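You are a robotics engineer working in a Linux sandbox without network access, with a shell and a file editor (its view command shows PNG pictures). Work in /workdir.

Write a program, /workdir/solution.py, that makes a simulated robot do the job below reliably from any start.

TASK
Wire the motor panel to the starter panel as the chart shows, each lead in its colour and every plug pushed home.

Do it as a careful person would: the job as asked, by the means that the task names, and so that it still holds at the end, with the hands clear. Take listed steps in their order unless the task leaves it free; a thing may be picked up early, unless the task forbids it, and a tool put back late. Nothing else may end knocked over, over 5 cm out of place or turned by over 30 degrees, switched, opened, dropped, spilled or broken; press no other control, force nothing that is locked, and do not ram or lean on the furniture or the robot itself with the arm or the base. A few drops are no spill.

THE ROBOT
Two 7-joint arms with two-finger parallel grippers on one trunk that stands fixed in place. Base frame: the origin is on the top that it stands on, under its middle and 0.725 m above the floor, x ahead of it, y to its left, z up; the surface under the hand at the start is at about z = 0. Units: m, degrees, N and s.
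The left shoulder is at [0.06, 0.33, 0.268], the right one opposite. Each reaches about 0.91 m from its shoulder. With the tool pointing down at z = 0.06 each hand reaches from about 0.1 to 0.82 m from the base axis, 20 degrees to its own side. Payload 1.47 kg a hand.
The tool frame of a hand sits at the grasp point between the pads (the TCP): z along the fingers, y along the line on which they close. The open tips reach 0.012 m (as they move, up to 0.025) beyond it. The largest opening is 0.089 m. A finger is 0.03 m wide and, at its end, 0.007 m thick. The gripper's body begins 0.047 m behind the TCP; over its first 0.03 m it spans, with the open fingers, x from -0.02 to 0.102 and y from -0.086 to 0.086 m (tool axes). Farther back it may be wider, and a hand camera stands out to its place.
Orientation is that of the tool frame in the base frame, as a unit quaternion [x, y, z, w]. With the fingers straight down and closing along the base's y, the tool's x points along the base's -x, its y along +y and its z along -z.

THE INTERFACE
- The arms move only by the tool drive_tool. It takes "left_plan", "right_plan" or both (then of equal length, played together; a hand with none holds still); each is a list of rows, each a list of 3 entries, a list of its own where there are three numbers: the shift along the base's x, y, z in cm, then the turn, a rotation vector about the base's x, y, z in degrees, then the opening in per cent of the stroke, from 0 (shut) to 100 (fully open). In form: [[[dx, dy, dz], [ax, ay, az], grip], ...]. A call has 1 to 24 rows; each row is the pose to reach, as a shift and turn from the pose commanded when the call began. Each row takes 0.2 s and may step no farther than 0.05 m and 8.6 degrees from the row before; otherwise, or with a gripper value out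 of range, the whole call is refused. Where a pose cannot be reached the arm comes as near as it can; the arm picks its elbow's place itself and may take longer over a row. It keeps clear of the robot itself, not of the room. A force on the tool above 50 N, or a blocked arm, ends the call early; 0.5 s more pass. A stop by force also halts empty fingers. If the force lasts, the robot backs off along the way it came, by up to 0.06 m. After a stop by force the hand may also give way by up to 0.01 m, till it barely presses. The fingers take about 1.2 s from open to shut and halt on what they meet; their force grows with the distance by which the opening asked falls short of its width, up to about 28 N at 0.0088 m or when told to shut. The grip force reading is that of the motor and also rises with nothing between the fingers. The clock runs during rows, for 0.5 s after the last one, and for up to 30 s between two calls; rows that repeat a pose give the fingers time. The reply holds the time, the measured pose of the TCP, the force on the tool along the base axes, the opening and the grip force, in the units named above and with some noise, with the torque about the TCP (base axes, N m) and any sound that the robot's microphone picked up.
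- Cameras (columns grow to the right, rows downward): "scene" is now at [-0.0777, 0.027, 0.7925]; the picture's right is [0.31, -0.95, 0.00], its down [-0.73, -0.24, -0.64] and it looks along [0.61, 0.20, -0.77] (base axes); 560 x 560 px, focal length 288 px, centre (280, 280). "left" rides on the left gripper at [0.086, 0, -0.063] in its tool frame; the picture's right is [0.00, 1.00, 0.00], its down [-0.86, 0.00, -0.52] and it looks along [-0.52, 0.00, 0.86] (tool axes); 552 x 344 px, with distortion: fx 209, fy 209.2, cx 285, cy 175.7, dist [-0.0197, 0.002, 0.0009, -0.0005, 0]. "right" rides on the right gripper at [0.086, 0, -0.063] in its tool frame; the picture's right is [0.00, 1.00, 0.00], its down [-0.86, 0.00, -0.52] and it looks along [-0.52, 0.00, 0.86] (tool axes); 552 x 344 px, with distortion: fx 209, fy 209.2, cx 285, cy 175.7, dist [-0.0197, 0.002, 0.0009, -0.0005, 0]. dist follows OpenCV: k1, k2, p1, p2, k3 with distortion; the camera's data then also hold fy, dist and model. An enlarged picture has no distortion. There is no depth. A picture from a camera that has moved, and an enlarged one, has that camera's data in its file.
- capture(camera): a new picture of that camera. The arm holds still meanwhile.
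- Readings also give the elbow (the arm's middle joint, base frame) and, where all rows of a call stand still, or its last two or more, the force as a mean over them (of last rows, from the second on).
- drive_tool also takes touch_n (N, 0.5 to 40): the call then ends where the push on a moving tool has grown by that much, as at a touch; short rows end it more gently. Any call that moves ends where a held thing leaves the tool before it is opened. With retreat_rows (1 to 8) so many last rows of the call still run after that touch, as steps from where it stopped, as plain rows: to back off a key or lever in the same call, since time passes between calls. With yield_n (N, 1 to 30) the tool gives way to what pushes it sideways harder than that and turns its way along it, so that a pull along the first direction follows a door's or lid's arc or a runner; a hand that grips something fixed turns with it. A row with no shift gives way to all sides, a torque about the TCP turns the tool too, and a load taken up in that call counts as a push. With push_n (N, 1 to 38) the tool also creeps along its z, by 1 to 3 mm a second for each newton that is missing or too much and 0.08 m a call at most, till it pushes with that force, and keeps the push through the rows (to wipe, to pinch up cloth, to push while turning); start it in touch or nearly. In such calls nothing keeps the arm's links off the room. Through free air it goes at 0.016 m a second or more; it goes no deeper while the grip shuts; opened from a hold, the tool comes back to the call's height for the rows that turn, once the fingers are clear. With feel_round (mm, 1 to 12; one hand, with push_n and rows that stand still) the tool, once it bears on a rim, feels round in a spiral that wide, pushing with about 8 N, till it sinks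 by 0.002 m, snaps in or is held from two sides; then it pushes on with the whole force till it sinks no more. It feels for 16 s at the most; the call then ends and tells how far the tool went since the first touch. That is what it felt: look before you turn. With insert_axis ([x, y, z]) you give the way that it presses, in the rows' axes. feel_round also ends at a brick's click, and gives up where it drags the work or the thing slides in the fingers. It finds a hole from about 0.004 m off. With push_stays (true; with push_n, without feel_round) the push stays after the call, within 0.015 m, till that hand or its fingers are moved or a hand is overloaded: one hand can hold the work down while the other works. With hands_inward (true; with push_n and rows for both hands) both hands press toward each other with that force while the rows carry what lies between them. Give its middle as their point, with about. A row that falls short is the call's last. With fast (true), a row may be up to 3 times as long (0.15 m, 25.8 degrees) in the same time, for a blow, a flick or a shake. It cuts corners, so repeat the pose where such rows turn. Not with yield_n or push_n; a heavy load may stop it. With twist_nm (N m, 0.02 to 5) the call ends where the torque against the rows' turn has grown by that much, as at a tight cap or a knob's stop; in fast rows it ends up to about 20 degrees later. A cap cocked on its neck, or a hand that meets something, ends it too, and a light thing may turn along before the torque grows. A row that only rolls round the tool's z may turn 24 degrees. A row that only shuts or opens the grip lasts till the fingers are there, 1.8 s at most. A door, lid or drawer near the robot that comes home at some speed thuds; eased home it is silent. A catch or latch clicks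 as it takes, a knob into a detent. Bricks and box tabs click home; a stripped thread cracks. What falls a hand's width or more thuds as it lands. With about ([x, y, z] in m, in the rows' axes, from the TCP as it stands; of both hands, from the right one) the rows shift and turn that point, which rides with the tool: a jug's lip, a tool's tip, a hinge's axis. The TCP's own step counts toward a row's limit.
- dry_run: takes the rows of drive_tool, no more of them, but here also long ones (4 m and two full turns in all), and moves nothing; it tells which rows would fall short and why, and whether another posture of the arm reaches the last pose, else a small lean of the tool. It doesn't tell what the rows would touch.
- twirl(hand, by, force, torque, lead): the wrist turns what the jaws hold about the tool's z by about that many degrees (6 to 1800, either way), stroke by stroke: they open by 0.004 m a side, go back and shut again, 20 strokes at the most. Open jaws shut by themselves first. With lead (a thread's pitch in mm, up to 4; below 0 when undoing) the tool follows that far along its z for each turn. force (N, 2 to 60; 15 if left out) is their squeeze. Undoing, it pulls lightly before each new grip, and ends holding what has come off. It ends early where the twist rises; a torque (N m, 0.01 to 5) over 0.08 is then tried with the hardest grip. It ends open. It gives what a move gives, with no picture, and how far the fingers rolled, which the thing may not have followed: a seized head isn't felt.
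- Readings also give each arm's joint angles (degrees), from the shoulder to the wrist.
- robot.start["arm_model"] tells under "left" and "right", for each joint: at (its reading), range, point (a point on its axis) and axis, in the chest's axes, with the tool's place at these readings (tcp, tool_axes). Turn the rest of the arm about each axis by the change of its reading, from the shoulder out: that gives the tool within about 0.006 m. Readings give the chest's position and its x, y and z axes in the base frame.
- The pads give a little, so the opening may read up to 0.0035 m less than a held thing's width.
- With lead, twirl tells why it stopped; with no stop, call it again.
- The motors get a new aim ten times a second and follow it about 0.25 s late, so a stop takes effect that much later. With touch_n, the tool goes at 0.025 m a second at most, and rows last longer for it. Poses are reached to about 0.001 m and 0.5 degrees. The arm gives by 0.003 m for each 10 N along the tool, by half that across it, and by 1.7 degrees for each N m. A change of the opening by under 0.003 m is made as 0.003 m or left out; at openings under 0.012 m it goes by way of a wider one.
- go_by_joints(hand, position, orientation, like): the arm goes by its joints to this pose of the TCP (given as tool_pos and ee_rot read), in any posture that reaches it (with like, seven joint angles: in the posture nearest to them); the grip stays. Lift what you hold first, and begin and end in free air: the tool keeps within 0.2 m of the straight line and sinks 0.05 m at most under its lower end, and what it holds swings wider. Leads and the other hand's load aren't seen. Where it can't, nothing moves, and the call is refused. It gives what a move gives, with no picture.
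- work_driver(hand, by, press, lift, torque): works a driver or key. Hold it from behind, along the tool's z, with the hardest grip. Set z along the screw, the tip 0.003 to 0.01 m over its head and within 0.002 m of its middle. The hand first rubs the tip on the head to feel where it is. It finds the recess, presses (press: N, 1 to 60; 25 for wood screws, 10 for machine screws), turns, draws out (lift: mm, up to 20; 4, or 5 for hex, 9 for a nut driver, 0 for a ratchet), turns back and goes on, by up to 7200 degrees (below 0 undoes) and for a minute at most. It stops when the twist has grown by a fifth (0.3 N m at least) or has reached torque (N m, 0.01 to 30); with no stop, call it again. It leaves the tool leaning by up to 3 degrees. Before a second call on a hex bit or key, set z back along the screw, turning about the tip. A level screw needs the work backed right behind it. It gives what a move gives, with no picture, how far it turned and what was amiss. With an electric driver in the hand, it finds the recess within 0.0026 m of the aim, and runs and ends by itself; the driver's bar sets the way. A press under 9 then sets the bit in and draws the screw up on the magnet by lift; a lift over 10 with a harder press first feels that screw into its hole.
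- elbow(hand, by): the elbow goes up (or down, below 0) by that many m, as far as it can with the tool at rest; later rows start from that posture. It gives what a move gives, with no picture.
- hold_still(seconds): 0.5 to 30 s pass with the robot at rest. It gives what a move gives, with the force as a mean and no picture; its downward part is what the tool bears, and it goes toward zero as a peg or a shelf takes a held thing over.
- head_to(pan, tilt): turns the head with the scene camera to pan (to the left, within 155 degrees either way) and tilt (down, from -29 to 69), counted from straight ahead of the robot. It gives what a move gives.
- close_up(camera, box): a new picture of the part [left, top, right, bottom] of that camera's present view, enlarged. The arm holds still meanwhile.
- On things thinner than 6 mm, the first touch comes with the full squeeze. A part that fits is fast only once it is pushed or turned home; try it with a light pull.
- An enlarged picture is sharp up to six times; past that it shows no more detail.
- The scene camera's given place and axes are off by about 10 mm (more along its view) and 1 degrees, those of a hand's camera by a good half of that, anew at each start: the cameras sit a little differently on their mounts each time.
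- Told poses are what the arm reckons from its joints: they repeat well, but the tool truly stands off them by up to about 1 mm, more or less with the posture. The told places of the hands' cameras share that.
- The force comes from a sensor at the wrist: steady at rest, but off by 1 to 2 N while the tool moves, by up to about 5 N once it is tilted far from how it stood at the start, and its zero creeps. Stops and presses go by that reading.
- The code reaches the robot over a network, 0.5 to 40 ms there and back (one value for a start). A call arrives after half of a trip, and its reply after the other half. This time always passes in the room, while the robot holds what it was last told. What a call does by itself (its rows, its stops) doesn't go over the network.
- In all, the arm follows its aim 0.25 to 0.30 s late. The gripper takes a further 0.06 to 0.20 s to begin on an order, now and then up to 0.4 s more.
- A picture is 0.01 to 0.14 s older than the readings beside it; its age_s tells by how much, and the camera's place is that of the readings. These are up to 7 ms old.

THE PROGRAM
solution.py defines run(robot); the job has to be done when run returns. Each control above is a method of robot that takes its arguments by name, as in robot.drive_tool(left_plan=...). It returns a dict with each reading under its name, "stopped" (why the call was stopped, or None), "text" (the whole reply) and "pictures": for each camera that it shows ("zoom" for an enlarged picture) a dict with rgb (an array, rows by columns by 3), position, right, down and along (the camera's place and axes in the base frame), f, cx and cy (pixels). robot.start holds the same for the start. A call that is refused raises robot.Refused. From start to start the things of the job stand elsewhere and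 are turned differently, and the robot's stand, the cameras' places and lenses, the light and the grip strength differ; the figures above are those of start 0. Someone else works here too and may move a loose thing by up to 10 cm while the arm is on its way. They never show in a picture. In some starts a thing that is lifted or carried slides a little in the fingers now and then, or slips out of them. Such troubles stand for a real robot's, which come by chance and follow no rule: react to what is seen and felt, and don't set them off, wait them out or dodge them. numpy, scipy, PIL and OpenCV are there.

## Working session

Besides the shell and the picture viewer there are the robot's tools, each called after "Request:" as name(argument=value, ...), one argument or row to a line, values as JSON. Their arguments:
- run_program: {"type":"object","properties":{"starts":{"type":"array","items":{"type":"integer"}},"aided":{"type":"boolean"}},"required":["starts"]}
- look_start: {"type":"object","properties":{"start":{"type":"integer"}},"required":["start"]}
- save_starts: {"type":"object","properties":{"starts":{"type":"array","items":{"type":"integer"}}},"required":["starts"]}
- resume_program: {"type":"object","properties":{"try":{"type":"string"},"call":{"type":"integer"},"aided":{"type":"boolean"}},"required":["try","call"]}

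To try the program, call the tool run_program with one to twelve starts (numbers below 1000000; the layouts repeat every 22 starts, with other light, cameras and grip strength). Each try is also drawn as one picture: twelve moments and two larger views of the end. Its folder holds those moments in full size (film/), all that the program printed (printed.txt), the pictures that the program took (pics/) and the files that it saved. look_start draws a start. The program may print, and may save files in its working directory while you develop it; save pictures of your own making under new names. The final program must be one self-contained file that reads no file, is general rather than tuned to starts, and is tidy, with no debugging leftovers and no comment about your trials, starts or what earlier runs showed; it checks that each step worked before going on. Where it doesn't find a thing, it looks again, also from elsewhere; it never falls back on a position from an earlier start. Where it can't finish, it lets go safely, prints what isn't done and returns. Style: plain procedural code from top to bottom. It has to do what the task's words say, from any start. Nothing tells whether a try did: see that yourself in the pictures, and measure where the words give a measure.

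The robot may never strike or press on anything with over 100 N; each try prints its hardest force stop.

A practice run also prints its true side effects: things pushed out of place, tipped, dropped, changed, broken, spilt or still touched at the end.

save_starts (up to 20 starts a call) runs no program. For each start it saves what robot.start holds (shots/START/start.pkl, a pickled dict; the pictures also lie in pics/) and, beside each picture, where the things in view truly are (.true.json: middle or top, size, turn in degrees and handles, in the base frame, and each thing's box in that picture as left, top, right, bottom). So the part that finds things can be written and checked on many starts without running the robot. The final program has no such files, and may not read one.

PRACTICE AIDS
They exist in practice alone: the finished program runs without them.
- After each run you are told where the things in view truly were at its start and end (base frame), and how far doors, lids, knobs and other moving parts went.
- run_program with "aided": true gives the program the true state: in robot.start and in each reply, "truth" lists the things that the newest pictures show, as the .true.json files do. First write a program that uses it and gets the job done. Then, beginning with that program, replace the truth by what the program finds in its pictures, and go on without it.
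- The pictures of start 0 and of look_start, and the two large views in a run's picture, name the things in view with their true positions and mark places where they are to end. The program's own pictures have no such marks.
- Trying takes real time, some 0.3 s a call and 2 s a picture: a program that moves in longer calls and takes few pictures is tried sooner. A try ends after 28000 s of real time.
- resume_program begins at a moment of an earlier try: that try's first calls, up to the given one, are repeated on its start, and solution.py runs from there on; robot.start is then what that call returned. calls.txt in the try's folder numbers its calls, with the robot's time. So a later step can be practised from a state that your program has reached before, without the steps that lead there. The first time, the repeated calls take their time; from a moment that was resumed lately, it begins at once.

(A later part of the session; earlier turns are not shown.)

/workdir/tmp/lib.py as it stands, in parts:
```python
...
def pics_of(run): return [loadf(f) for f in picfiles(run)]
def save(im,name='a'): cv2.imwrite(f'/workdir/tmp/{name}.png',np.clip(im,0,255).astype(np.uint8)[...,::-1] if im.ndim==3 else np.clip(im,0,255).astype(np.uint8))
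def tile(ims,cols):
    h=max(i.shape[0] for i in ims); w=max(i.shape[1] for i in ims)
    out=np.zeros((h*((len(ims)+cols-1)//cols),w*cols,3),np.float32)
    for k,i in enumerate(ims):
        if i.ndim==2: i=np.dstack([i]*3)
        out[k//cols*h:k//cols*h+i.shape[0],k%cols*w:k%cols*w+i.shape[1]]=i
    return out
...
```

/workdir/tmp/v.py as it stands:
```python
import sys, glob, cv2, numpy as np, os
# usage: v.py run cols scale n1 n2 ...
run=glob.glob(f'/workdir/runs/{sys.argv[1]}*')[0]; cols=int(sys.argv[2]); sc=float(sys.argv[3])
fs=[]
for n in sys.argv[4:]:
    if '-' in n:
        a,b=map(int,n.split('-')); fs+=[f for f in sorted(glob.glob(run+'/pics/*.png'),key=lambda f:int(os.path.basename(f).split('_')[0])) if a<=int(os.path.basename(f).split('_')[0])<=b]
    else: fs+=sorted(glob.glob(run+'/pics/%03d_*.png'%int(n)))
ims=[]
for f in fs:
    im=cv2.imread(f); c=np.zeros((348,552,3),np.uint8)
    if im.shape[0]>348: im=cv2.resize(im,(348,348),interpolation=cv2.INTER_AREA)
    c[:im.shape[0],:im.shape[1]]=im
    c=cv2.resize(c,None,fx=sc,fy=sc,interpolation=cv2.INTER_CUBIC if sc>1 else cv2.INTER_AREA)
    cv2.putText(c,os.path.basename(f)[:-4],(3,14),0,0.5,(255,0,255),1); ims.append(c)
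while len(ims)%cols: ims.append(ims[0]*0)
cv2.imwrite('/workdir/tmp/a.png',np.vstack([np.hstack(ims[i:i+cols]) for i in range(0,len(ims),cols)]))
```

Request:
run_program(
  starts=[2,7,5,3,4,8],
)

```text
start 2: the program ran to its end; ended at 52 s after 40 calls; force stops 0; side effects: none; picture: runs/012_start2/film.png
truly, at the start (base frame, m): brown test lead middle [0.482, 0.258, 0.003]; brown plug middle [0.529, 0.144, 0.006], turned -170.0 degrees; brown plug middle [0.474, 0.135, 0.006], turned -170.0 degrees; black test lead middle [0.882, 0.235, 0.003]; black plug middle [0.873, 0.112, 0.006], turned 163.0 degrees; black plug middle [0.82, 0.128, 0.006], turned 163.0 degrees; grey test lead middle [0.296, 0.255, 0.003]; grey plug middle [0.325, 0.136, 0.006], turned -180.0 degrees; grey plug middle [0.269, 0.135, 0.006], turned -180.0 degrees; red test lead middle [0.719, 0.256, 0.003]; red plug middle [0.727, 0.133, 0.006], turned 171.0 degrees; red plug middle [0.672, 0.142, 0.006], turned 171.0 degrees; yellow test lead middle [0.191, 0.16, 0.003]; yellow plug middle [0.195, 0.037, 0.006], turned 169.0 degrees; yellow plug middle [0.14, 0.048, 0.006], turned 169.0 degrees; blue test lead middle [0.586, 0.303, 0.003]
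truly, at the end (base frame, m): brown test lead middle [0.484, 0.258, 0.003]; brown plug middle [0.529, 0.144, 0.006], turned -170.0 degrees; brown plug middle [0.474, 0.135, 0.006], turned -171.0 degrees; black test lead middle [0.882, 0.235, 0.003]; black plug middle [0.873, 0.112, 0.006], turned 163.0 degrees; black plug middle [0.82, 0.128, 0.006], turned 163.0 degrees; grey test lead middle [0.533, 0.176, 0.036]; grey plug middle [0.402, 0.088, 0.05], turned 180.0 degrees; grey plug middle [0.666, 0.093, 0.05], turned -179.0 degrees; red test lead middle [0.719, 0.256, 0.003]; red plug middle [0.727, 0.133, 0.006], turned 171.0 degrees; red plug middle [0.672, 0.142, 0.006], turned 171.0 degrees; yellow test lead middle [0.191, 0.16, 0.003]; yellow plug middle [0.195, 0.037, 0.006], turned 169.0 degrees; yellow plug middle [0.14, 0.048, 0.006], turned 169.0 degrees; blue test lead middle [0.586, 0.303, 0.003]

start 7: the program ran to its end; ended at 74 s after 57 calls; force stops 0; side effects: sd green b is still touched; picture: runs/012_start7/film.png
truly, at the start (base frame, m): brown test lead middle [0.494, 0.273, 0.003]; brown plug middle [0.516, 0.151, 0.006], turned 177.0 degrees; brown plug middle [0.46, 0.154, 0.006], turned 177.0 degrees; black test lead middle [0.836, 0.216, 0.003]; black plug middle [0.867, 0.097, 0.006], turned -178.0 degrees; black plug middle [0.811, 0.095, 0.006], turned -178.0 degrees; grey test lead middle [0.288, 0.281, 0.005]; grey plug middle [0.336, 0.166, 0.006], turned -171.0 degrees; grey plug middle [0.284, 0.16, 0.006], turned -168.0 degrees; red test lead middle [0.695, 0.267, 0.003]; red plug middle [0.726, 0.148, 0.006], turned -178.0 degrees; red plug middle [0.67, 0.147, 0.006], turned -178.0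 degrees; yellow test lead middle [0.212, 0.223, 0.004]; yellow plug middle [0.19, 0.103, 0.006], turned 159.0 degrees; yellow plug middle [0.14, 0.124, 0.006], turned 157.0 degrees; blue test lead middle [0.591, 0.297, 0.003]
truly, at the end (base frame, m): brown test lead middle [0.494, 0.273, 0.003]; brown plug middle [0.516, 0.151, 0.006], turned 177.0 degrees; brown plug middle [0.46, 0.154, 0.006], turned 177.0 degrees; black test lead middle [0.836, 0.216, 0.003]; black plug middle [0.867, 0.097, 0.006], turned -178.0 degrees; black plug middle [0.811, 0.095, 0.006], turned -178.0 degrees; grey test lead middle [0.288, 0.281, 0.005]; grey plug middle [0.336, 0.166, 0.006], turned -171.0 degrees; grey plug middle [0.284, 0.16, 0.006], turned -168.0 degrees; red test lead middle [0.695, 0.267, 0.003]; red plug middle [0.726, 0.148, 0.006], turned -178.0 degrees; red plug middle [0.67, 0.147, 0.006], turned -178.0 degrees; yellow test lead middle [0.212, 0.223, 0.004]; yellow plug middle [0.19, 0.103, 0.006], turned 159.0 degrees; yellow plug middle [0.14, 0.124, 0.006], turned 157.0 degrees; blue test lead middle [0.591, 0.297, 0.003]

start 5: the program ran to its end; ended at 49 s after 46 calls; force stops 1, the hardest at 50 N; side effects: none; picture: runs/012_start5/film.png
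truly, at the start (base frame, m): brown test lead middle [0.473, 0.32, 0.003]; brown plug middle [0.528, 0.21, 0.006], turned -167.0 degrees; brown plug middle [0.473, 0.197, 0.006], turned -167.0 degrees; black test lead middle [0.841, 0.261, 0.003]; black plug middle [0.872, 0.142, 0.006], turned -178.0 degrees; black plug middle [0.816, 0.141, 0.006], turned -178.0 degrees; grey test lead middle [0.307, 0.255, 0.003]; grey plug middle [0.339, 0.136, 0.006], turned -178.0 degrees; grey plug middle [0.283, 0.134, 0.006], turned -178.0 degrees; red test lead middle [0.746, 0.268, 0.003]; red plug middle [0.785, 0.151, 0.006], turned -175.0 degrees; red plug middle [0.729, 0.146, 0.006], turned -175.0 degrees; yellow test lead middle [0.187, 0.29, 0.003]; yellow plug middle [0.193, 0.168, 0.006], turned 170.0 degrees; yellow plug middle [0.138, 0.178, 0.006], turned 170.0 degrees; blue test lead middle [0.657, 0.293, 0.003]
truly, at the end (base frame, m): brown test lead middle [0.473, 0.32, 0.003]; brown plug middle [0.528, 0.21, 0.006], turned -167.0 degrees; brown plug middle [0.473, 0.197, 0.006], turned -167.0 degrees; black test lead middle [0.842, 0.261, 0.003]; black plug middle [0.872, 0.142, 0.006], turned -178.0 degrees; black plug middle [0.825, 0.14, 0.006], turned -176.0 degrees; grey test lead middle [0.307, 0.255, 0.003]; grey plug middle [0.339, 0.136, 0.006], turned -178.0 degrees; grey plug middle [0.283, 0.134, 0.006], turned -178.0 degrees; red test lead middle [0.746, 0.268, 0.003]; red plug middle [0.786, 0.151, 0.006], turned -175.0 degrees; red plug middle [0.729, 0.146, 0.006], turned -175.0 degrees; yellow test lead middle [0.187, 0.29, 0.003]; yellow plug middle [0.193, 0.168, 0.006], turned 170.0 degrees; yellow plug middle [0.138, 0.178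, 0.006], turned 170.0 degrees; blue test lead middle [0.657, 0.293, 0.003]

start 3: the program ran to its end; ended at 90 s after 51 calls; force stops 0; side effects: none; picture: runs/012_start3/film.png
truly, at the start (base frame, m): brown test lead middle [0.56, 0.245, 0.003]; brown plug middle [0.529, 0.126, 0.006], turned 152.0 degrees; brown plug middle [0.479, 0.151, 0.006], turned 153.0 degrees; black test lead middle [0.754, 0.193, 0.003]; black plug middle [0.84, 0.105, 0.006], turned -148.0 degrees; black plug middle [0.793, 0.075, 0.006], turned -148.0 degrees; grey test lead middle [0.277, 0.272, 0.003]; grey plug middle [0.337, 0.164, 0.006], turned -161.0 degrees; grey plug middle [0.283, 0.149, 0.006], turned -170.0 degrees; red test lead middle [0.648, 0.259, 0.005]; red plug middle [0.724, 0.16, 0.006], turned -156.0 degrees; red plug middle [0.673, 0.14, 0.006], turned -154.0 degrees; yellow test lead middle [0.2, 0.199, 0.003]; yellow plug middle [0.182, 0.076, 0.006], turned 159.0 degrees; yellow plug middle [0.131, 0.099, 0.006], turned 158.0 degrees; blue test lead middle [0.604, 0.281, 0.005]
truly, at the end (base frame, m): brown test lead middle [0.504, 0.384, -0.001]; brown plug middle [0.535, 0.276, 0.006], turned 179.0 degrees; brown plug middle [0.517, 0.261, 0.006], turned -163.0 degrees; black test lead middle [0.754, 0.193, 0.003]; black plug middle [0.84, 0.105, 0.006], turned -148.0 degrees; black plug middle [0.793, 0.075, 0.006], turned -148.0 degrees; grey test lead middle [0.314, 0.392, -0.002]; grey plug middle [0.334, 0.277, 0.006], turned 178.0 degrees; grey plug middle [0.275, 0.27, 0.006], turned 167.0 degrees; red test lead middle [0.649, 0.259, 0.004]; red plug middle [0.724, 0.16, 0.006], turned -156.0 degrees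; red plug middle [0.673, 0.14, 0.006], turned -154.0 degrees; yellow test lead middle [0.2, 0.199, 0.003]; yellow plug middle [0.182, 0.076, 0.006], turned 159.0 degrees; yellow plug middle [0.131, 0.099, 0.006], turned 158.0 degrees; blue test lead middle [0.603, 0.287, 0.003]

start 4: the program ran to its end; ended at 45 s after 39 calls; force stops 0; side effects: none; picture: runs/012_start4/film.png
truly, at the start (base frame, m): brown test lead middle [0.498, 0.303, 0.003]; brown plug middle [0.524, 0.182, 0.006], turned 179.0 degrees; brown plug middle [0.468, 0.183, 0.006], turned 179.0 degrees; black test lead middle [0.795, 0.237, 0.003]; black plug middle [0.853, 0.128, 0.006], turned -165.0 degrees; black plug middle [0.799, 0.114, 0.006], turned -165.0 degrees; grey test lead middle [0.28, 0.334, 0.003]; grey plug middle [0.338, 0.225, 0.006], turned -168.0 degrees; grey plug middle [0.284, 0.212, 0.007], turned -168.0 degrees; red test lead middle [0.691, 0.301, 0.003]; red plug middle [0.714, 0.18, 0.006], turned 177.0 degrees; red plug middle [0.658, 0.183, 0.006], turned 177.0 degrees; yellow test lead middle [0.252, 0.306, 0.004]; yellow plug middle [0.24, 0.184, 0.006], turned 162.0 degrees; yellow plug middle [0.187, 0.202, 0.006], turned 161.0 degrees; blue test lead middle [0.593, 0.253, 0.003]
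truly, at the end (base frame, m): brown test lead middle [0.498, 0.303, 0.003]; brown plug middle [0.524, 0.182, 0.006], turned 179.0 degrees; brown plug middle [0.468, 0.183, 0.006], turned 179.0 degrees; black test lead middle [0.795, 0.237, 0.003]; black plug middle [0.853, 0.128, 0.006], turned -165.0 degrees; black plug middle [0.799, 0.114, 0.006], turned -165.0 degrees; grey test lead middle [0.222, 0.251, 0.003]; grey plug middle [0.343, 0.228, 0.01], turned 89.0 degrees; grey plug middle [0.322, 0.207, 0.006], turned 54.0 degrees; red test lead middle [0.691, 0.301, 0.003]; red plug middle [0.714, 0.18, 0.006], turned 177.0 degrees; red plug middle [0.658, 0.183, 0.006], turned 177.0 degrees; yellow test lead middle [0.564, 0.251, 0.015]; yellow plug middle [0.598, 0.092, 0.05], turned -180.0 degrees; yellow plug middle [0.403, 0.268, 0.006], turned 104.0 degrees; blue test lead middle [0.593, 0.253, 0.003]

start 8: the program ran to its end; ended at 47 s after 20 calls; force stops 0; side effects: none; picture: runs/012_start8/film.png
truly, at the start (base frame, m): brown test lead middle [0.52, 0.259, 0.003]; brown plug middle [0.539, 0.137, 0.006], turned 176.0 degrees; brown plug middle [0.483, 0.141, 0.006], turned 176.0 degrees; black test lead middle [0.806, 0.294, 0.003]; black plug middle [0.827, 0.172, 0.006], turned -178.0 degrees; black plug middle [0.778, 0.177, 0.006], turned 177.0 degrees; grey test lead middle [0.399, 0.336, 0.003]; grey plug middle [0.4, 0.212, 0.006], turned 167.0 degrees; grey plug middle [0.345, 0.225, 0.006], turned 167.0 degrees; red test lead middle [0.733, 0.247, 0.003]; red plug middle [0.731, 0.126, 0.006], turned 166.0 degrees; red plug middle [0.676, 0.137, 0.006], turned 164.0 degrees; yellow test lead middle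 [0.249, 0.371, 0.001]; yellow plug middle [0.248, 0.248, 0.006], turned 166.0 degrees; yellow plug middle [0.193, 0.261, 0.006], turned 166.0 degrees; blue test lead middle [0.608, 0.286, 0.003]
truly, at the end (base frame, m): brown test lead middle [0.52, 0.259, 0.003]; brown plug middle [0.539, 0.137, 0.006], turned 176.0 degrees; brown plug middle [0.483, 0.141, 0.006], turned 176.0 degrees; black test lead middle [0.806, 0.294, 0.003]; black plug middle [0.827, 0.172, 0.006], turned -178.0 degrees; black plug middle [0.778, 0.177, 0.006], turned 177.0 degrees; grey test lead middle [0.347, 0.366, 0.002]; grey plug middle [0.401, 0.272, 0.006], turned -172.0 degrees; grey plug middle [0.345, 0.229, 0.006], turned -177.0 degrees; red test lead middle [0.733, 0.247, 0.003]; red plug middle [0.731, 0.126, 0.006], turned 166.0 degrees; red plug middle [0.676, 0.137, 0.006], turned 164.0 degrees; yellow test lead middle [0.249, 0.371, 0.001]; yellow plug middle [0.248, 0.248, 0.006], turned 166.0 degrees; yellow plug middle [0.193, 0.261, 0.006], turned 166.0 degrees; blue test lead middle [0.608, 0.286, 0.003]
```

```bash
cd /workdir; cut -c1-260 runs/012_start7/log.txt | tail -62 | grep -v "^\['"; grep "^\['" runs/012_start7/log.txt | head -2 | cut -c1-900; cd tmp;  python v.py 012_start2 3 1 1-100
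```

```text
    8.8 [0.3801, 0.1862, 0.2834] [ 0.  -9.8  0.4] F [-0.3, 0.0, 0.3] w 0.0888 
    11.8 [0.3736, 0.1475, 0.1201] [-0.3 -0.3 -0.5] F [0.5, 0.3, 0.0] w 0.0888 
near [0.3737 0.1374 0.0062] -0.04297183463481337 [(array([0.3737, 0.1381, 0.0062]), np.float64(0.04297183463481337), np.float64(1.2904226223486464))]
    14.5 [0.3736, 0.1478, 0.0979] [0.2 0.2 0.3] F [0.0, 0.1, -0.1] w 0.0232 
    15.5 [0.3745, 0.1479, 0.0474] [ 0.2 -0.  -0.2] F [0.3, -0.4, 0.0] w 0.0232 
    16.9 [0.3737, 0.1481, 0.0276] [ 0.2  0.1 -0.2] F [0.0, -0.2, 0.1] w 0.0232 
    18.0 [0.3733, 0.1483, 0.0273] [ 0.2  0.1 -0.2] F [-0.2, -0.1, 0.1] w 0.0124 
    19.2 [0.3729, 0.1681, 0.108] [-0.3 -0.2  0.3] F [0.0, -0.2, 0.0] w 0.0124 
    20.1 [0.3343, 0.1344, 0.0703] [ 0.2 -0.  -0.2] F [-0.1, 0.3, -0.2] w 0.0124 
small
    20.9 [0.3342, 0.1351, 0.0705] [ 0.2 -0.  -0.2] F [0.2, 0.0, -0.5] w 0.0124 
    21.7 [0.3353, 0.1352, 0.0705] [ 0.2  0.1 -0.2] F [0.0, 0.0, -0.2] w 0.0124 
    22.4 [0.3352, 0.1351, 0.0705] [ 0.2 -0.  -0.2] F [-0.1, -0.2, -0.1] w 0.0124 
    23.2 [0.3352, 0.1351, 0.0705] [ 0.2 -0.  -0.2] F [0.2, 0.0, -0.1] w 0.0124 
    23.9 [0.3352, 0.1351, 0.0705] [ 0.2 -0.  -0.2] F [0.0, 0.0, -0.2] w 0.0124 
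    24.7 [0.3352, 0.1351, 0.0705] [ 0.2 -0.  -0.2] F [0.1, -0.1, -0.2] w 0.0124 
    25.5 [0.3343, 0.1347, 0.0715] [ 0.2 -0.  -0.2] F [0.1, -0.2, -0.1] w 0.0124 
    26.2 [0.3344, 0.1347, 0.0714] [ 0.2 -0.  -0.2] F [-0.1, -0.3, -0.2] w 0.0124 
    27.0 [0.3346, 0.1298, 0.071] [ 0.1 -0.  -0.2] F [-0.1, -0.1, -0.4] w 0.0124 
    27.8 [0.3345, 0.1248, 0.0706] [ 0.2 -0.  -0.2] F [0.0, -0.1, -0.4] w 0.0124 
    28.5 [0.3345, 0.1346, 0.071] [ 0.2  0.1 -0.2] F [-0.2, -0.2, -0.3] w 0.0124 
    29.3 [0.3353, 0.13, 0.0704] [ 0.2 -0.  -0.3] F [0.1, -0.1, -0.4] w 0.0124 
    30.0 [0.3348, 0.1251, 0.0706] [ 0.2 -0.  -0.2] F [0.2, -0.3, -0.3] w 0.0124 
    30.8 [0.3347, 0.1254, 0.0706] [ 0.2 -0.  -0.2] F [0.0, -0.1, -0.2] w 0.0124 
    31.6 [0.3348, 0.1253, 0.0706] [ 0.2 -0.  -0.2] F [0.2, -0.2, -0.3] w 0.0124 
offset 0 0
    32.3 [0.3342, 0.1173, 0.0714] [ 0.2  0.1 -0.2] F [0.3, -0.2, -0.3] w 0.0124 
    36.0 [0.3336, 0.0968, 0.0719] [ 0.5 -2.3 -0.3] F [0.6, 0.9, -0.5] w 0.0124 ['the left tool went since the first touch: [0.0004, -0.0159, 0.0011]', 'heard: snap', 'stopped in row 3 (left hand): it sank and bears again, or is held from two sides; the command
    37.0 [0.3336, 0.0969, 0.0719] [ 0.5 -2.3 -0.3] F [-0.1, 0.5, 0.3] w 0.0124 ["stopped in row 1 (left hand): the force on the tool changed by as much as was asked; the commanded pose now lies on the row's line, as far along as th"]
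    37.8 [0.3339, 0.1261, 0.0722] [-0.  -0.   0.2] F [-0.3, -0.2, -0.1] w 0.0124 ['heard: pop']
offset 0.002 0
    38.5 [0.3355, 0.1182, 0.0706] [ 0.1 -0.2  0. ] F [-0.1, 0.0, -0.3] w 0.0124 
    42.7 [0.3342, 0.096, 0.0712] [ 0.4 -2.7 -1.2] F [0.1, 0.6, -1.2] w 0.0124 ['the left tool went since the first touch: [0.0001, -0.0133, 0.0007]', 'heard: snap', 'stopped in row 3 (left hand): it sank and bears again, or is held from two sides; the commande
    43.8 [0.3344, 0.0975, 0.0712] [ 0.4 -2.8 -1.3] F [-0.6, 3.4, 1.1] w 0.0124 ["stopped in row 1 (left hand): the force on the tool changed by as much as was asked; the commanded pose now lies on the row's line, as far along as th"]
    44.5 [0.3344, 0.1262, 0.0714] [-0. -0. -0.] F [-0.7, -0.1, -0.3] w 0.0124 ['heard: pop']
offset 0 0.0025
    45.3 [0.3332, 0.1177, 0.0734] [-0.  -0.2 -0. ] F [0.0, -0.3, -0.1] w 0.0124 
    50.6 [0.3339, 0.0951, 0.0714] [ 0.3 -3.9 -0.6] F [-0.1, 1.0, -0.4] w 0.0124 ['the left tool went since the first touch: [0.0006, -0.0177, -0.0018]', 'heard: snap', 'stopped in row 3 (left hand): it sank and bears again, or is held from two sides; the comma
    51.6 [0.3339, 0.0952, 0.0714] [ 0.3 -3.9 -0.6] F [-0.4, 0.7, 0.3] w 0.0124 ["stopped in row 1 (left hand): the force on the tool changed by as much as was asked; the commanded pose now lies on the row's line, as far along as th"]
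    52.4 [0.3341, 0.1253, 0.0713] [-0.  -0.   0.2] F [-0.2, -0.2, 0.0] w 0.0124 ['heard: pop']
offset 0 -0.0025
    53.1 [0.3334, 0.1177, 0.0687] [-0.   0.  -0.2] F [-0.1, -0.3, 0.2] w 0.0124 
    57.9 [0.334, 0.0943, 0.071] [ 0.3 -5.4 -0.4] F [0.5, 1.1, 0.2] w 0.0124 ['the left tool went since the first touch: [0.0001, -0.0138, 0.0023]', 'heard: snap', 'stopped in row 3 (left hand): it sank and bears again, or is held from two sides; the commanded 
    58.9 [0.3338, 0.0954, 0.0714] [ 0.4 -5.6 -0.4] F [0.2, 3.1, 1.5] w 0.0124 ["stopped in row 1 (left hand): the force on the tool changed by as much as was asked; the commanded pose now lies on the row's line, as far along as th"]
    59.7 [0.3337, 0.1242, 0.0712] [ 0.1 -0.2  0. ] F [0.1, -0.4, 0.0] w 0.0124 ['heard: pop']
offset -0.003 0.002
    60.5 [0.331, 0.1181, 0.073] [-0. -0. -0.] F [0.1, -0.3, -0.1] w 0.0124 
    72.7 [0.3342, 0.094, 0.0708] [-0.1 -5.4 -0.5] F [-0.3, 1.1, 0.2] w 0.0124 ['the left tool went since the first touch: [0.0039, -0.0182, -0.0012]', 'heard: snap', 'stopped in row 3 (left hand): it sank and bears again, or is held from two sides; the command
    73.5 [0.3342, 0.094, 0.0708] [-0.1 -5.4 -0.6] F [0.3, -0.3, -1.1] w 0.0124 ["stopped in row 1 (left hand): the force on the tool changed by as much as was asked; the commanded pose now lies on the row's line, as far along as th"]
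    74.2 [0.3337, 0.1238, 0.0707] [ 0.2 -0.4  0.2] F [-0.7, 0.7, -0.7] w 0.0124 ['heard: pop']
['the left tool went since the first touch: [0.0004, -0.0159, 0.0011]', 'chest position: [-0.0, -0.0, 0.2679]', 'chest axes: [[1.0, 0.0, 0.0], [0.0, 1.0, 0.0], [0.0, 0.0, 1.0]]', 'head pan, tilt: [22.4, 57.7]', 'heard: snap', 'stopped in row 3 (left hand): it sank and bears again, or is held from two sides; the commanded pose is now the measured one']
['the left tool went since the first touch: [0.0001, -0.0133, 0.0007]', 'chest position: [-0.0, -0.0001, 0.2679]', 'chest axes: [[1.0, -0.0001, 0.0], [0.0001, 1.0, 0.0], [0.0, 0.0, 1.0]]', 'head pan, tilt: [22.4, 57.7]', 'heard: snap', 'stopped in row 3 (left hand): it sank and bears again, or is held from two sides; the commanded pose is now the measured one']
```

View /workdir/tmp/a.png

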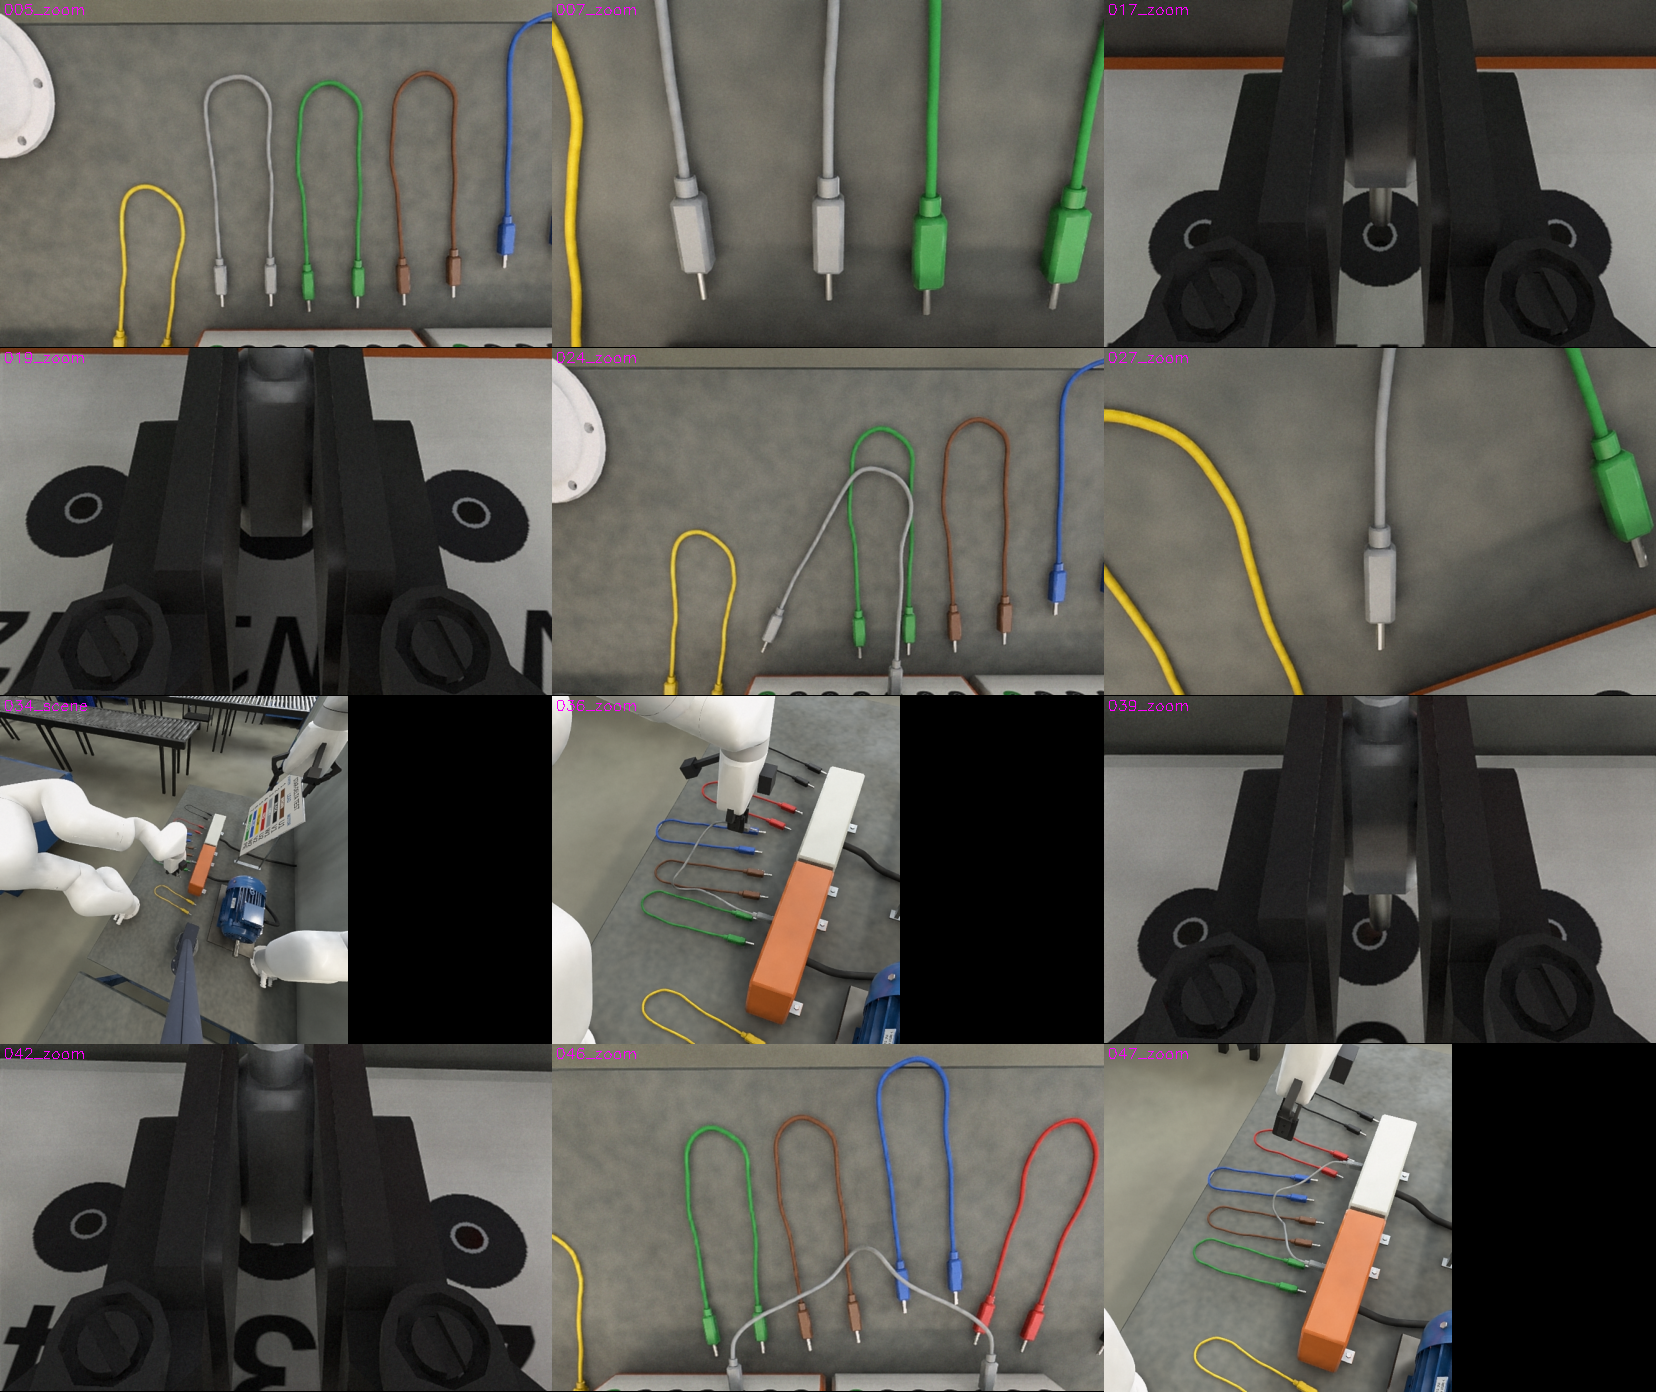

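```bash
cd /workdir; for s in 2 4; do echo == $s; grep -v "^\['" runs/012_start$s/log.txt | tail -7 | cut -c1-300; done; grep -v "^\['" runs/012_start2/log.txt | sed -n '9,13p' | cut -c1-300; echo == 5; cut -c1-330 runs/012_start5/log.txt | grep -v "^\['" | sed -n '1,12p'; grep '^0\.' runs/012_start5/log.txt | cut -c1-250;  cd tmp;  python v.py 012_start4 4 0.75 1-100
```

```text
== 2
    42.0 [0.6671, 0.133, 0.1105] [-0.  -0.2  0.2] F [-0.3, -0.5, -0.1] w 0.0124 
    42.9 [0.6685, 0.1182, 0.0711] [ 0.2  0.2 -0. ] F [0.1, -0.2, -0.3] w 0.0124 
    46.9 [0.6675, 0.1015, 0.0722] [-0.3 -3.3 -2.7] F [-0.2, 1.2, -0.8] w 0.0124 ['the left tool went since the first touch: [-0.0001, -0.0126, 0.0017]', 'stopped in row 3 (left hand): it sank and bears again, or is held from two sides; the commanded pose is now the measured one']
["left joints allow a turn about the tool's z of: [310.0, -70.0]", 'the left tool went since the first touch: [-0.0001, -0.0126, 0.0017]', 'chest position: [0.0001, -0.0002, 0.2681]', 'chest axes: [[1.0, -0.0002, 0.0], [0.0002, 1.0, 0.0], [0.0, 0.0, 1.0]]', 'head pan, tilt: [20.7, 58.4]', 'stopped i
    48.0 [0.6675, 0.1016, 0.0722] [-0.3 -3.3 -2.7] F [-0.1, 0.1, -0.4] w 0.0236 
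    49.1 [0.6671, 0.1013, 0.1426] [0.2 0.  0.2] F [0.0, -0.2, -0.4] w 0.0236 
    51.7 [0.5006, 0.1864, 0.2827] [  0.  -10.1  -0.1] F [0.1, 0.3, -0.7] w 0.0888 
== 4
    34.9 [0.5982, 0.1326, 0.1097] [-0.1  0.2 -0.2] F [-0.1, 0.0, -0.1] w 0.0124 
    35.9 [0.5994, 0.118, 0.0719] [-0.1 -0.1  0.2] F [-0.1, 0.1, -0.1] w 0.0124 
    39.5 [0.5983, 0.1, 0.0718] [-0.  -3.2 -2.1] F [-0.1, 1.2, 0.0] w 0.0124 ['the left tool went since the first touch: [0.0, -0.0121, 0.0014]', 'stopped in row 3 (left hand): it sank and bears again, or is held from two sides; the commanded pose is now the measured one']
["left joints allow a turn about the tool's z of: [320.0, -90.0]", 'the left tool went since the first touch: [0.0, -0.0121, 0.0014]', 'chest position: [-0.0001, -0.0, 0.268]', 'chest axes: [[1.0, -0.0002, 0.0], [0.0002, 1.0, 0.0], [0.0, 0.0, 1.0]]', 'head pan, tilt: [19.3, 54.3]', 'stopped in row 3
    40.8 [0.5984, 0.1, 0.0718] [-0.  -3.2 -2.1] F [0.0, 0.2, 0.1] w 0.0236 
    41.8 [0.5979, 0.1002, 0.1421] [ 0.  -0.1 -0.1] F [0.0, 0.1, -0.4] w 0.0236 
    44.5 [0.4206, 0.185, 0.2827] [  0.2 -10.   -0.1] F [0.0, 0.1, 0.1] w 0.0888 
    20.6 [0.4042, 0.1325, 0.1094] [ 0.1 -0.2 -0.1] F [0.2, 0.0, -0.2] w 0.0124 
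    21.5 [0.4025, 0.118, 0.0712] [0.2 0.3 0.2] F [0.2, 0.2, 0.1] w 0.0124 
    25.2 [0.4023, 0.0961, 0.0724] [ 0.5 -2.1 -0.5] F [0.1, 1.0, -0.2] w 0.0124 ['the left tool went since the first touch: [-0.0004, -0.0157, 0.0014]', 'heard: snap', 'stopped in row 3 (left hand): it sank and bears again, or is held from two sides; the commanded pose is now the measured one']
    26.4 [0.4023, 0.0962, 0.0724] [ 0.5 -2.1 -0.5] F [-0.1, -0.2, -0.1] w 0.0236 
    27.4 [0.4018, 0.0962, 0.1424] [-0.   0.1 -0.1] F [0.0, -0.2, 0.3] w 0.0236 
== 5
    9.0 [0.7133, 0.1864, 0.2846] [ -0.  -10.    9.7] F [-0.5, 0.0, 0.0] w 0.0888 
[(array([0.867 , 0.1412, 0.0062]), np.float64(0.7674939373738604)), (array([0.9655, 0.0152, 0.0062]), np.float64(0.6450310360145805)), (array([0.8118, 0.1398, 0.0062]), np.float64(0.5507061858351598))]
    12.3 [0.7757, 0.1495, 0.112] [ 2.  -0.2 20.1] F [-0.1, 0.0, -0.8] w 0.0888 
near [0.816 0.14  0.006] 2.0 [(array([0.8112, 0.1395, 0.0062]), np.float64(-5.616872867249229), np.float64(0.6081070437140128))]
    15.2 [0.8074, 0.1489, 0.1023] [ 2.1  0.4 20. ] F [0.0, -0.3, -0.2] w 0.0229 
    16.1 [0.8071, 0.15, 0.0524] [ 2.  0. 20.] F [0.0, -0.2, -0.2] w 0.0229 
    17.5 [0.8086, 0.1498, 0.0355] [ 2.  -0.1 20.3] F [0.4, 0.4, 4.0] w 0.0229 
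    19.3 [0.8073, 0.1497, 0.0327] [ 2.2  0.1 20.3] F [-0.2, 0.0, 1.1] w 0.0 ['stopped in row 1 (left hand): the held thing left the tool; the commanded pose is now the measured one']
    20.0 [0.8073, 0.1497, 0.0328] [ 2.2  0.1 20.3] F [-0.1, -0.1, 0.9] w 0.0 
    21.3 [0.7668, 0.1695, 0.1115] [ 2.   0.1 20.3] F [0.0, -0.1, 0.3] w 0.0 
    23.8 [0.4337, 0.1329, 0.1093] [-0.  -0.2 -0. ] F [0.2, -0.2, -0.3] w 0.0 
    24.7 [0.4359, 0.1169, 0.071] [ 0.2  0.2 -0.2] F [-0.3, 0.0, -0.2] w 0.0 
0.72 0.17 70 [15.8, 50.2, -3.5, 63.8, 2.6, 66.0, 132.5] every row is in reach
0.72 0.17 80 [15.8, 50.2, -3.5, 63.8, 2.6, 66.0, 132.5] every row is in reach
0.72 0.17 90 [15.8, 50.2, -3.5, 63.8, 2.6, 66.0, 132.5] every row is in reach
0.72 0.17 100 [15.8, 50.2, -3.5, 63.8, 2.6, 66.0, 132.5] left hand would fall short: row 2 (row 2: joint 7 at its end (1 is at the shoulder); short by 0.06 m and 2.0 degrees; another posture of the arm reaches the last pose)
0.72 0.17 120 [15.8, 50.2, -3.5, 63.8, 2.6, 66.0, 132.5] left hand would fall short: row 1, 2 (row 1: joint 7 at its end (1 is at the shoulder); short by 0.001 m and 22.0 degrees; another posture of the arm reaches the last pose)
0.6 0.18 70 [19.2, 25.6, -4.2, 104.9, 2.5, 49.7, 133.8] every row is in reach
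0.6 0.18 80 [19.2, 25.6, -4.2, 104.9, 2.5, 49.7, 133.8] every row is in reach
0.6 0.18 90 [19.2, 25.6, -4.2, 104.9, 2.5, 49.7, 133.8] every row is in reach
0.6 0.18 100 [19.2, 25.6, -4.2, 104.9, 2.5, 49.7, 133.8] every row is in reach
0.6 0.18 120 [19.2, 25.6, -4.2, 104.9, 2.5, 49.7, 133.8] left hand would fall short: row 1, 2 (row 1: joint 7 at its end (1 is at the shoulder); short by 0.0 m and 8.0 degrees; another posture of the arm reaches the last pose)
0.6 0.28 70 [11.7, 22.6, -7.0, 109.4, 3.8, 48.3, 122.6] every row is in reach
0.6 0.28 80 [11.7, 22.6, -7.0, 109.4, 3.8, 48.3, 122.6] every row is in reach
0.6 0.28 90 [11.7, 22.6, -7.0, 109.4, 3.8, 48.3, 122.6] every row is in reach
0.6 0.28 100 [11.7, 22.6, -7.0, 109.4, 3.8, 48.3, 122.6] every row is in reach
0.6 0.28 120 [11.7, 22.6, -7.0, 109.4, 3.8, 48.3, 122.6] every row is in reach
0.45 0.3 70 [13.0, -2.9, -8.5, 143.8, -0.9, 38.7, 125.2] every row is in reach
0.45 0.3 80 [13.0, -2.9, -8.5, 143.8, -0.9, 38.7, 125.2] every row is in reach
0.45 0.3 90 [13.0, -2.9, -8.5, 143.8, -0.9, 38.7, 125.2] every row is in reach
0.45 0.3 100 [13.0, -2.9, -8.5, 143.8, -0.9, 38.7, 125.2] every row is in reach
0.45 0.3 120 [13.0, -2.9, -8.5, 143.8, -0.9, 38.7, 125.2] every row is in reach
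```

View /workdir/tmp/a.png

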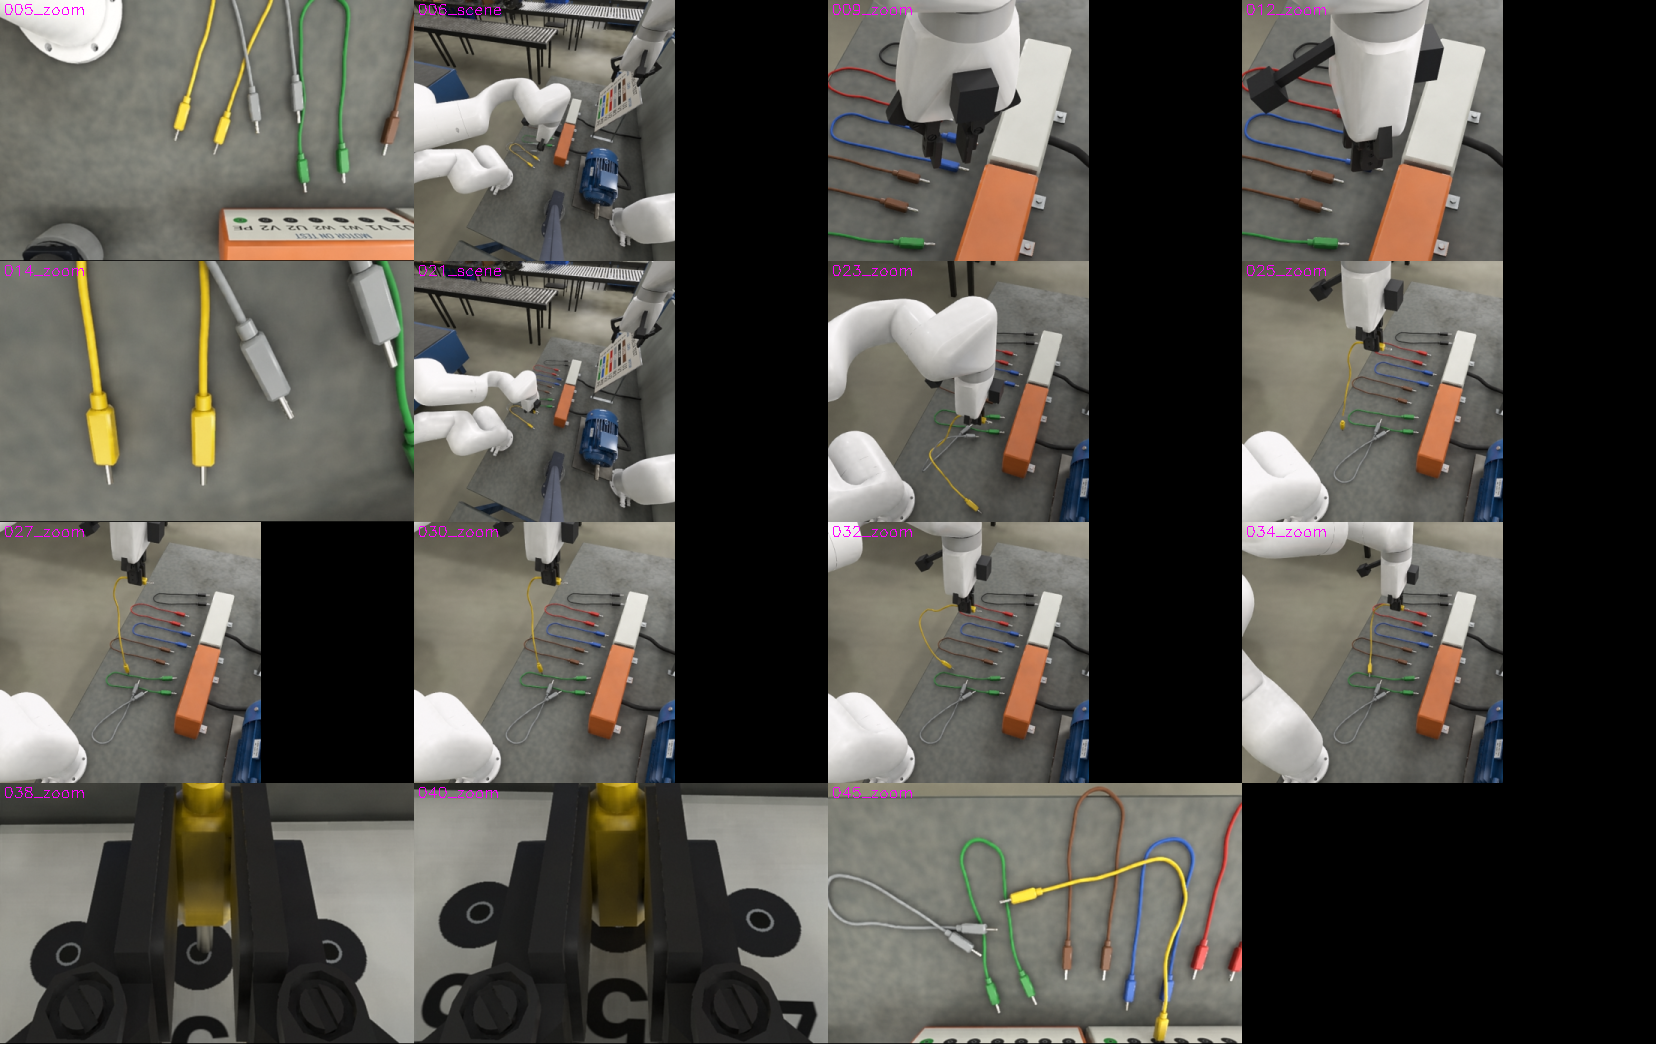

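```bash
cd /workdir/tmp; python - <<'EOF'
from lib import *
P=pics_of('012_start3')+pics_of('012_start8')+pics_of('012_start5')[1:3]
print(len(P))
ims=[cv2.resize(p['rgb'],None,fx=.75,fy=.75,interpolation=cv2.INTER_AREA) for p in P]
save(tile(ims,4))
EOF
cut -c1-200 ../runs/012_start8/log.txt
```

```text
17
    8.4 [0.3792, 0.1862, 0.2824] [ 0.2 -9.9  0.3] F [-0.1, -0.2, -0.5] w 0.0888 
    12.0 [0.4016, 0.2225, 0.1202] [-13.9  -0.1  -0.3] F [-0.2, -0.2, -0.5] w 0.0888 
near [0.3987 0.2132 0.0062] -13.924760896646141 [(array([0.3988, 0.2134, 0.0062]), np.float64(-14.010704565915768), np.float64(1.013177548935837))]
    14.2 [0.4012, 0.2231, 0.0986] [-13.9  -0.   -0. ] F [0.1, 0.0, 0.0] w 0.0228 
    15.1 [0.4009, 0.2224, 0.047] [-14.4   0.   -0.2] F [0.3, -0.8, 0.1] w 0.0228 
    16.4 [0.402, 0.2238, 0.0289] [-13.8   0.1   0.1] F [-0.5, 1.1, 3.8] w 0.0228 
    17.7 [0.4025, 0.2237, 0.029] [-13.8  -0.    0.3] F [1.0, -0.6, 2.7] w 0.0124 
    18.9 [0.4003, 0.2851, 0.0291] [-0.   0.2 -0.1] F [0.3, -1.7, 3.0] w 0.0124 
    20.0 [0.3998, 0.2858, 0.0288] [ 0.2  0.3 -0. ] F [-0.7, -0.4, 3.2] w 0.0236 
    21.1 [0.4, 0.2853, 0.0977] [-0.1 -0.1 -0.2] F [0.0, -0.2, 0.1] w 0.0236 
    22.9 [0.3799, 0.1854, 0.283] [-0.3 -9.9  0.1] F [0.0, -0.1, -0.1] w 0.0888 
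    25.1 [0.4205, 0.1866, 0.2831] [  0.  -10.2  -0.2] F [0.0, -0.2, 0.0] w 0.0888 
    46.8 [0.4192, 0.1861, 0.2829] [-0.1 -9.8  0.2] F [0.2, -0.4, 0.1] w 0.0888 
```

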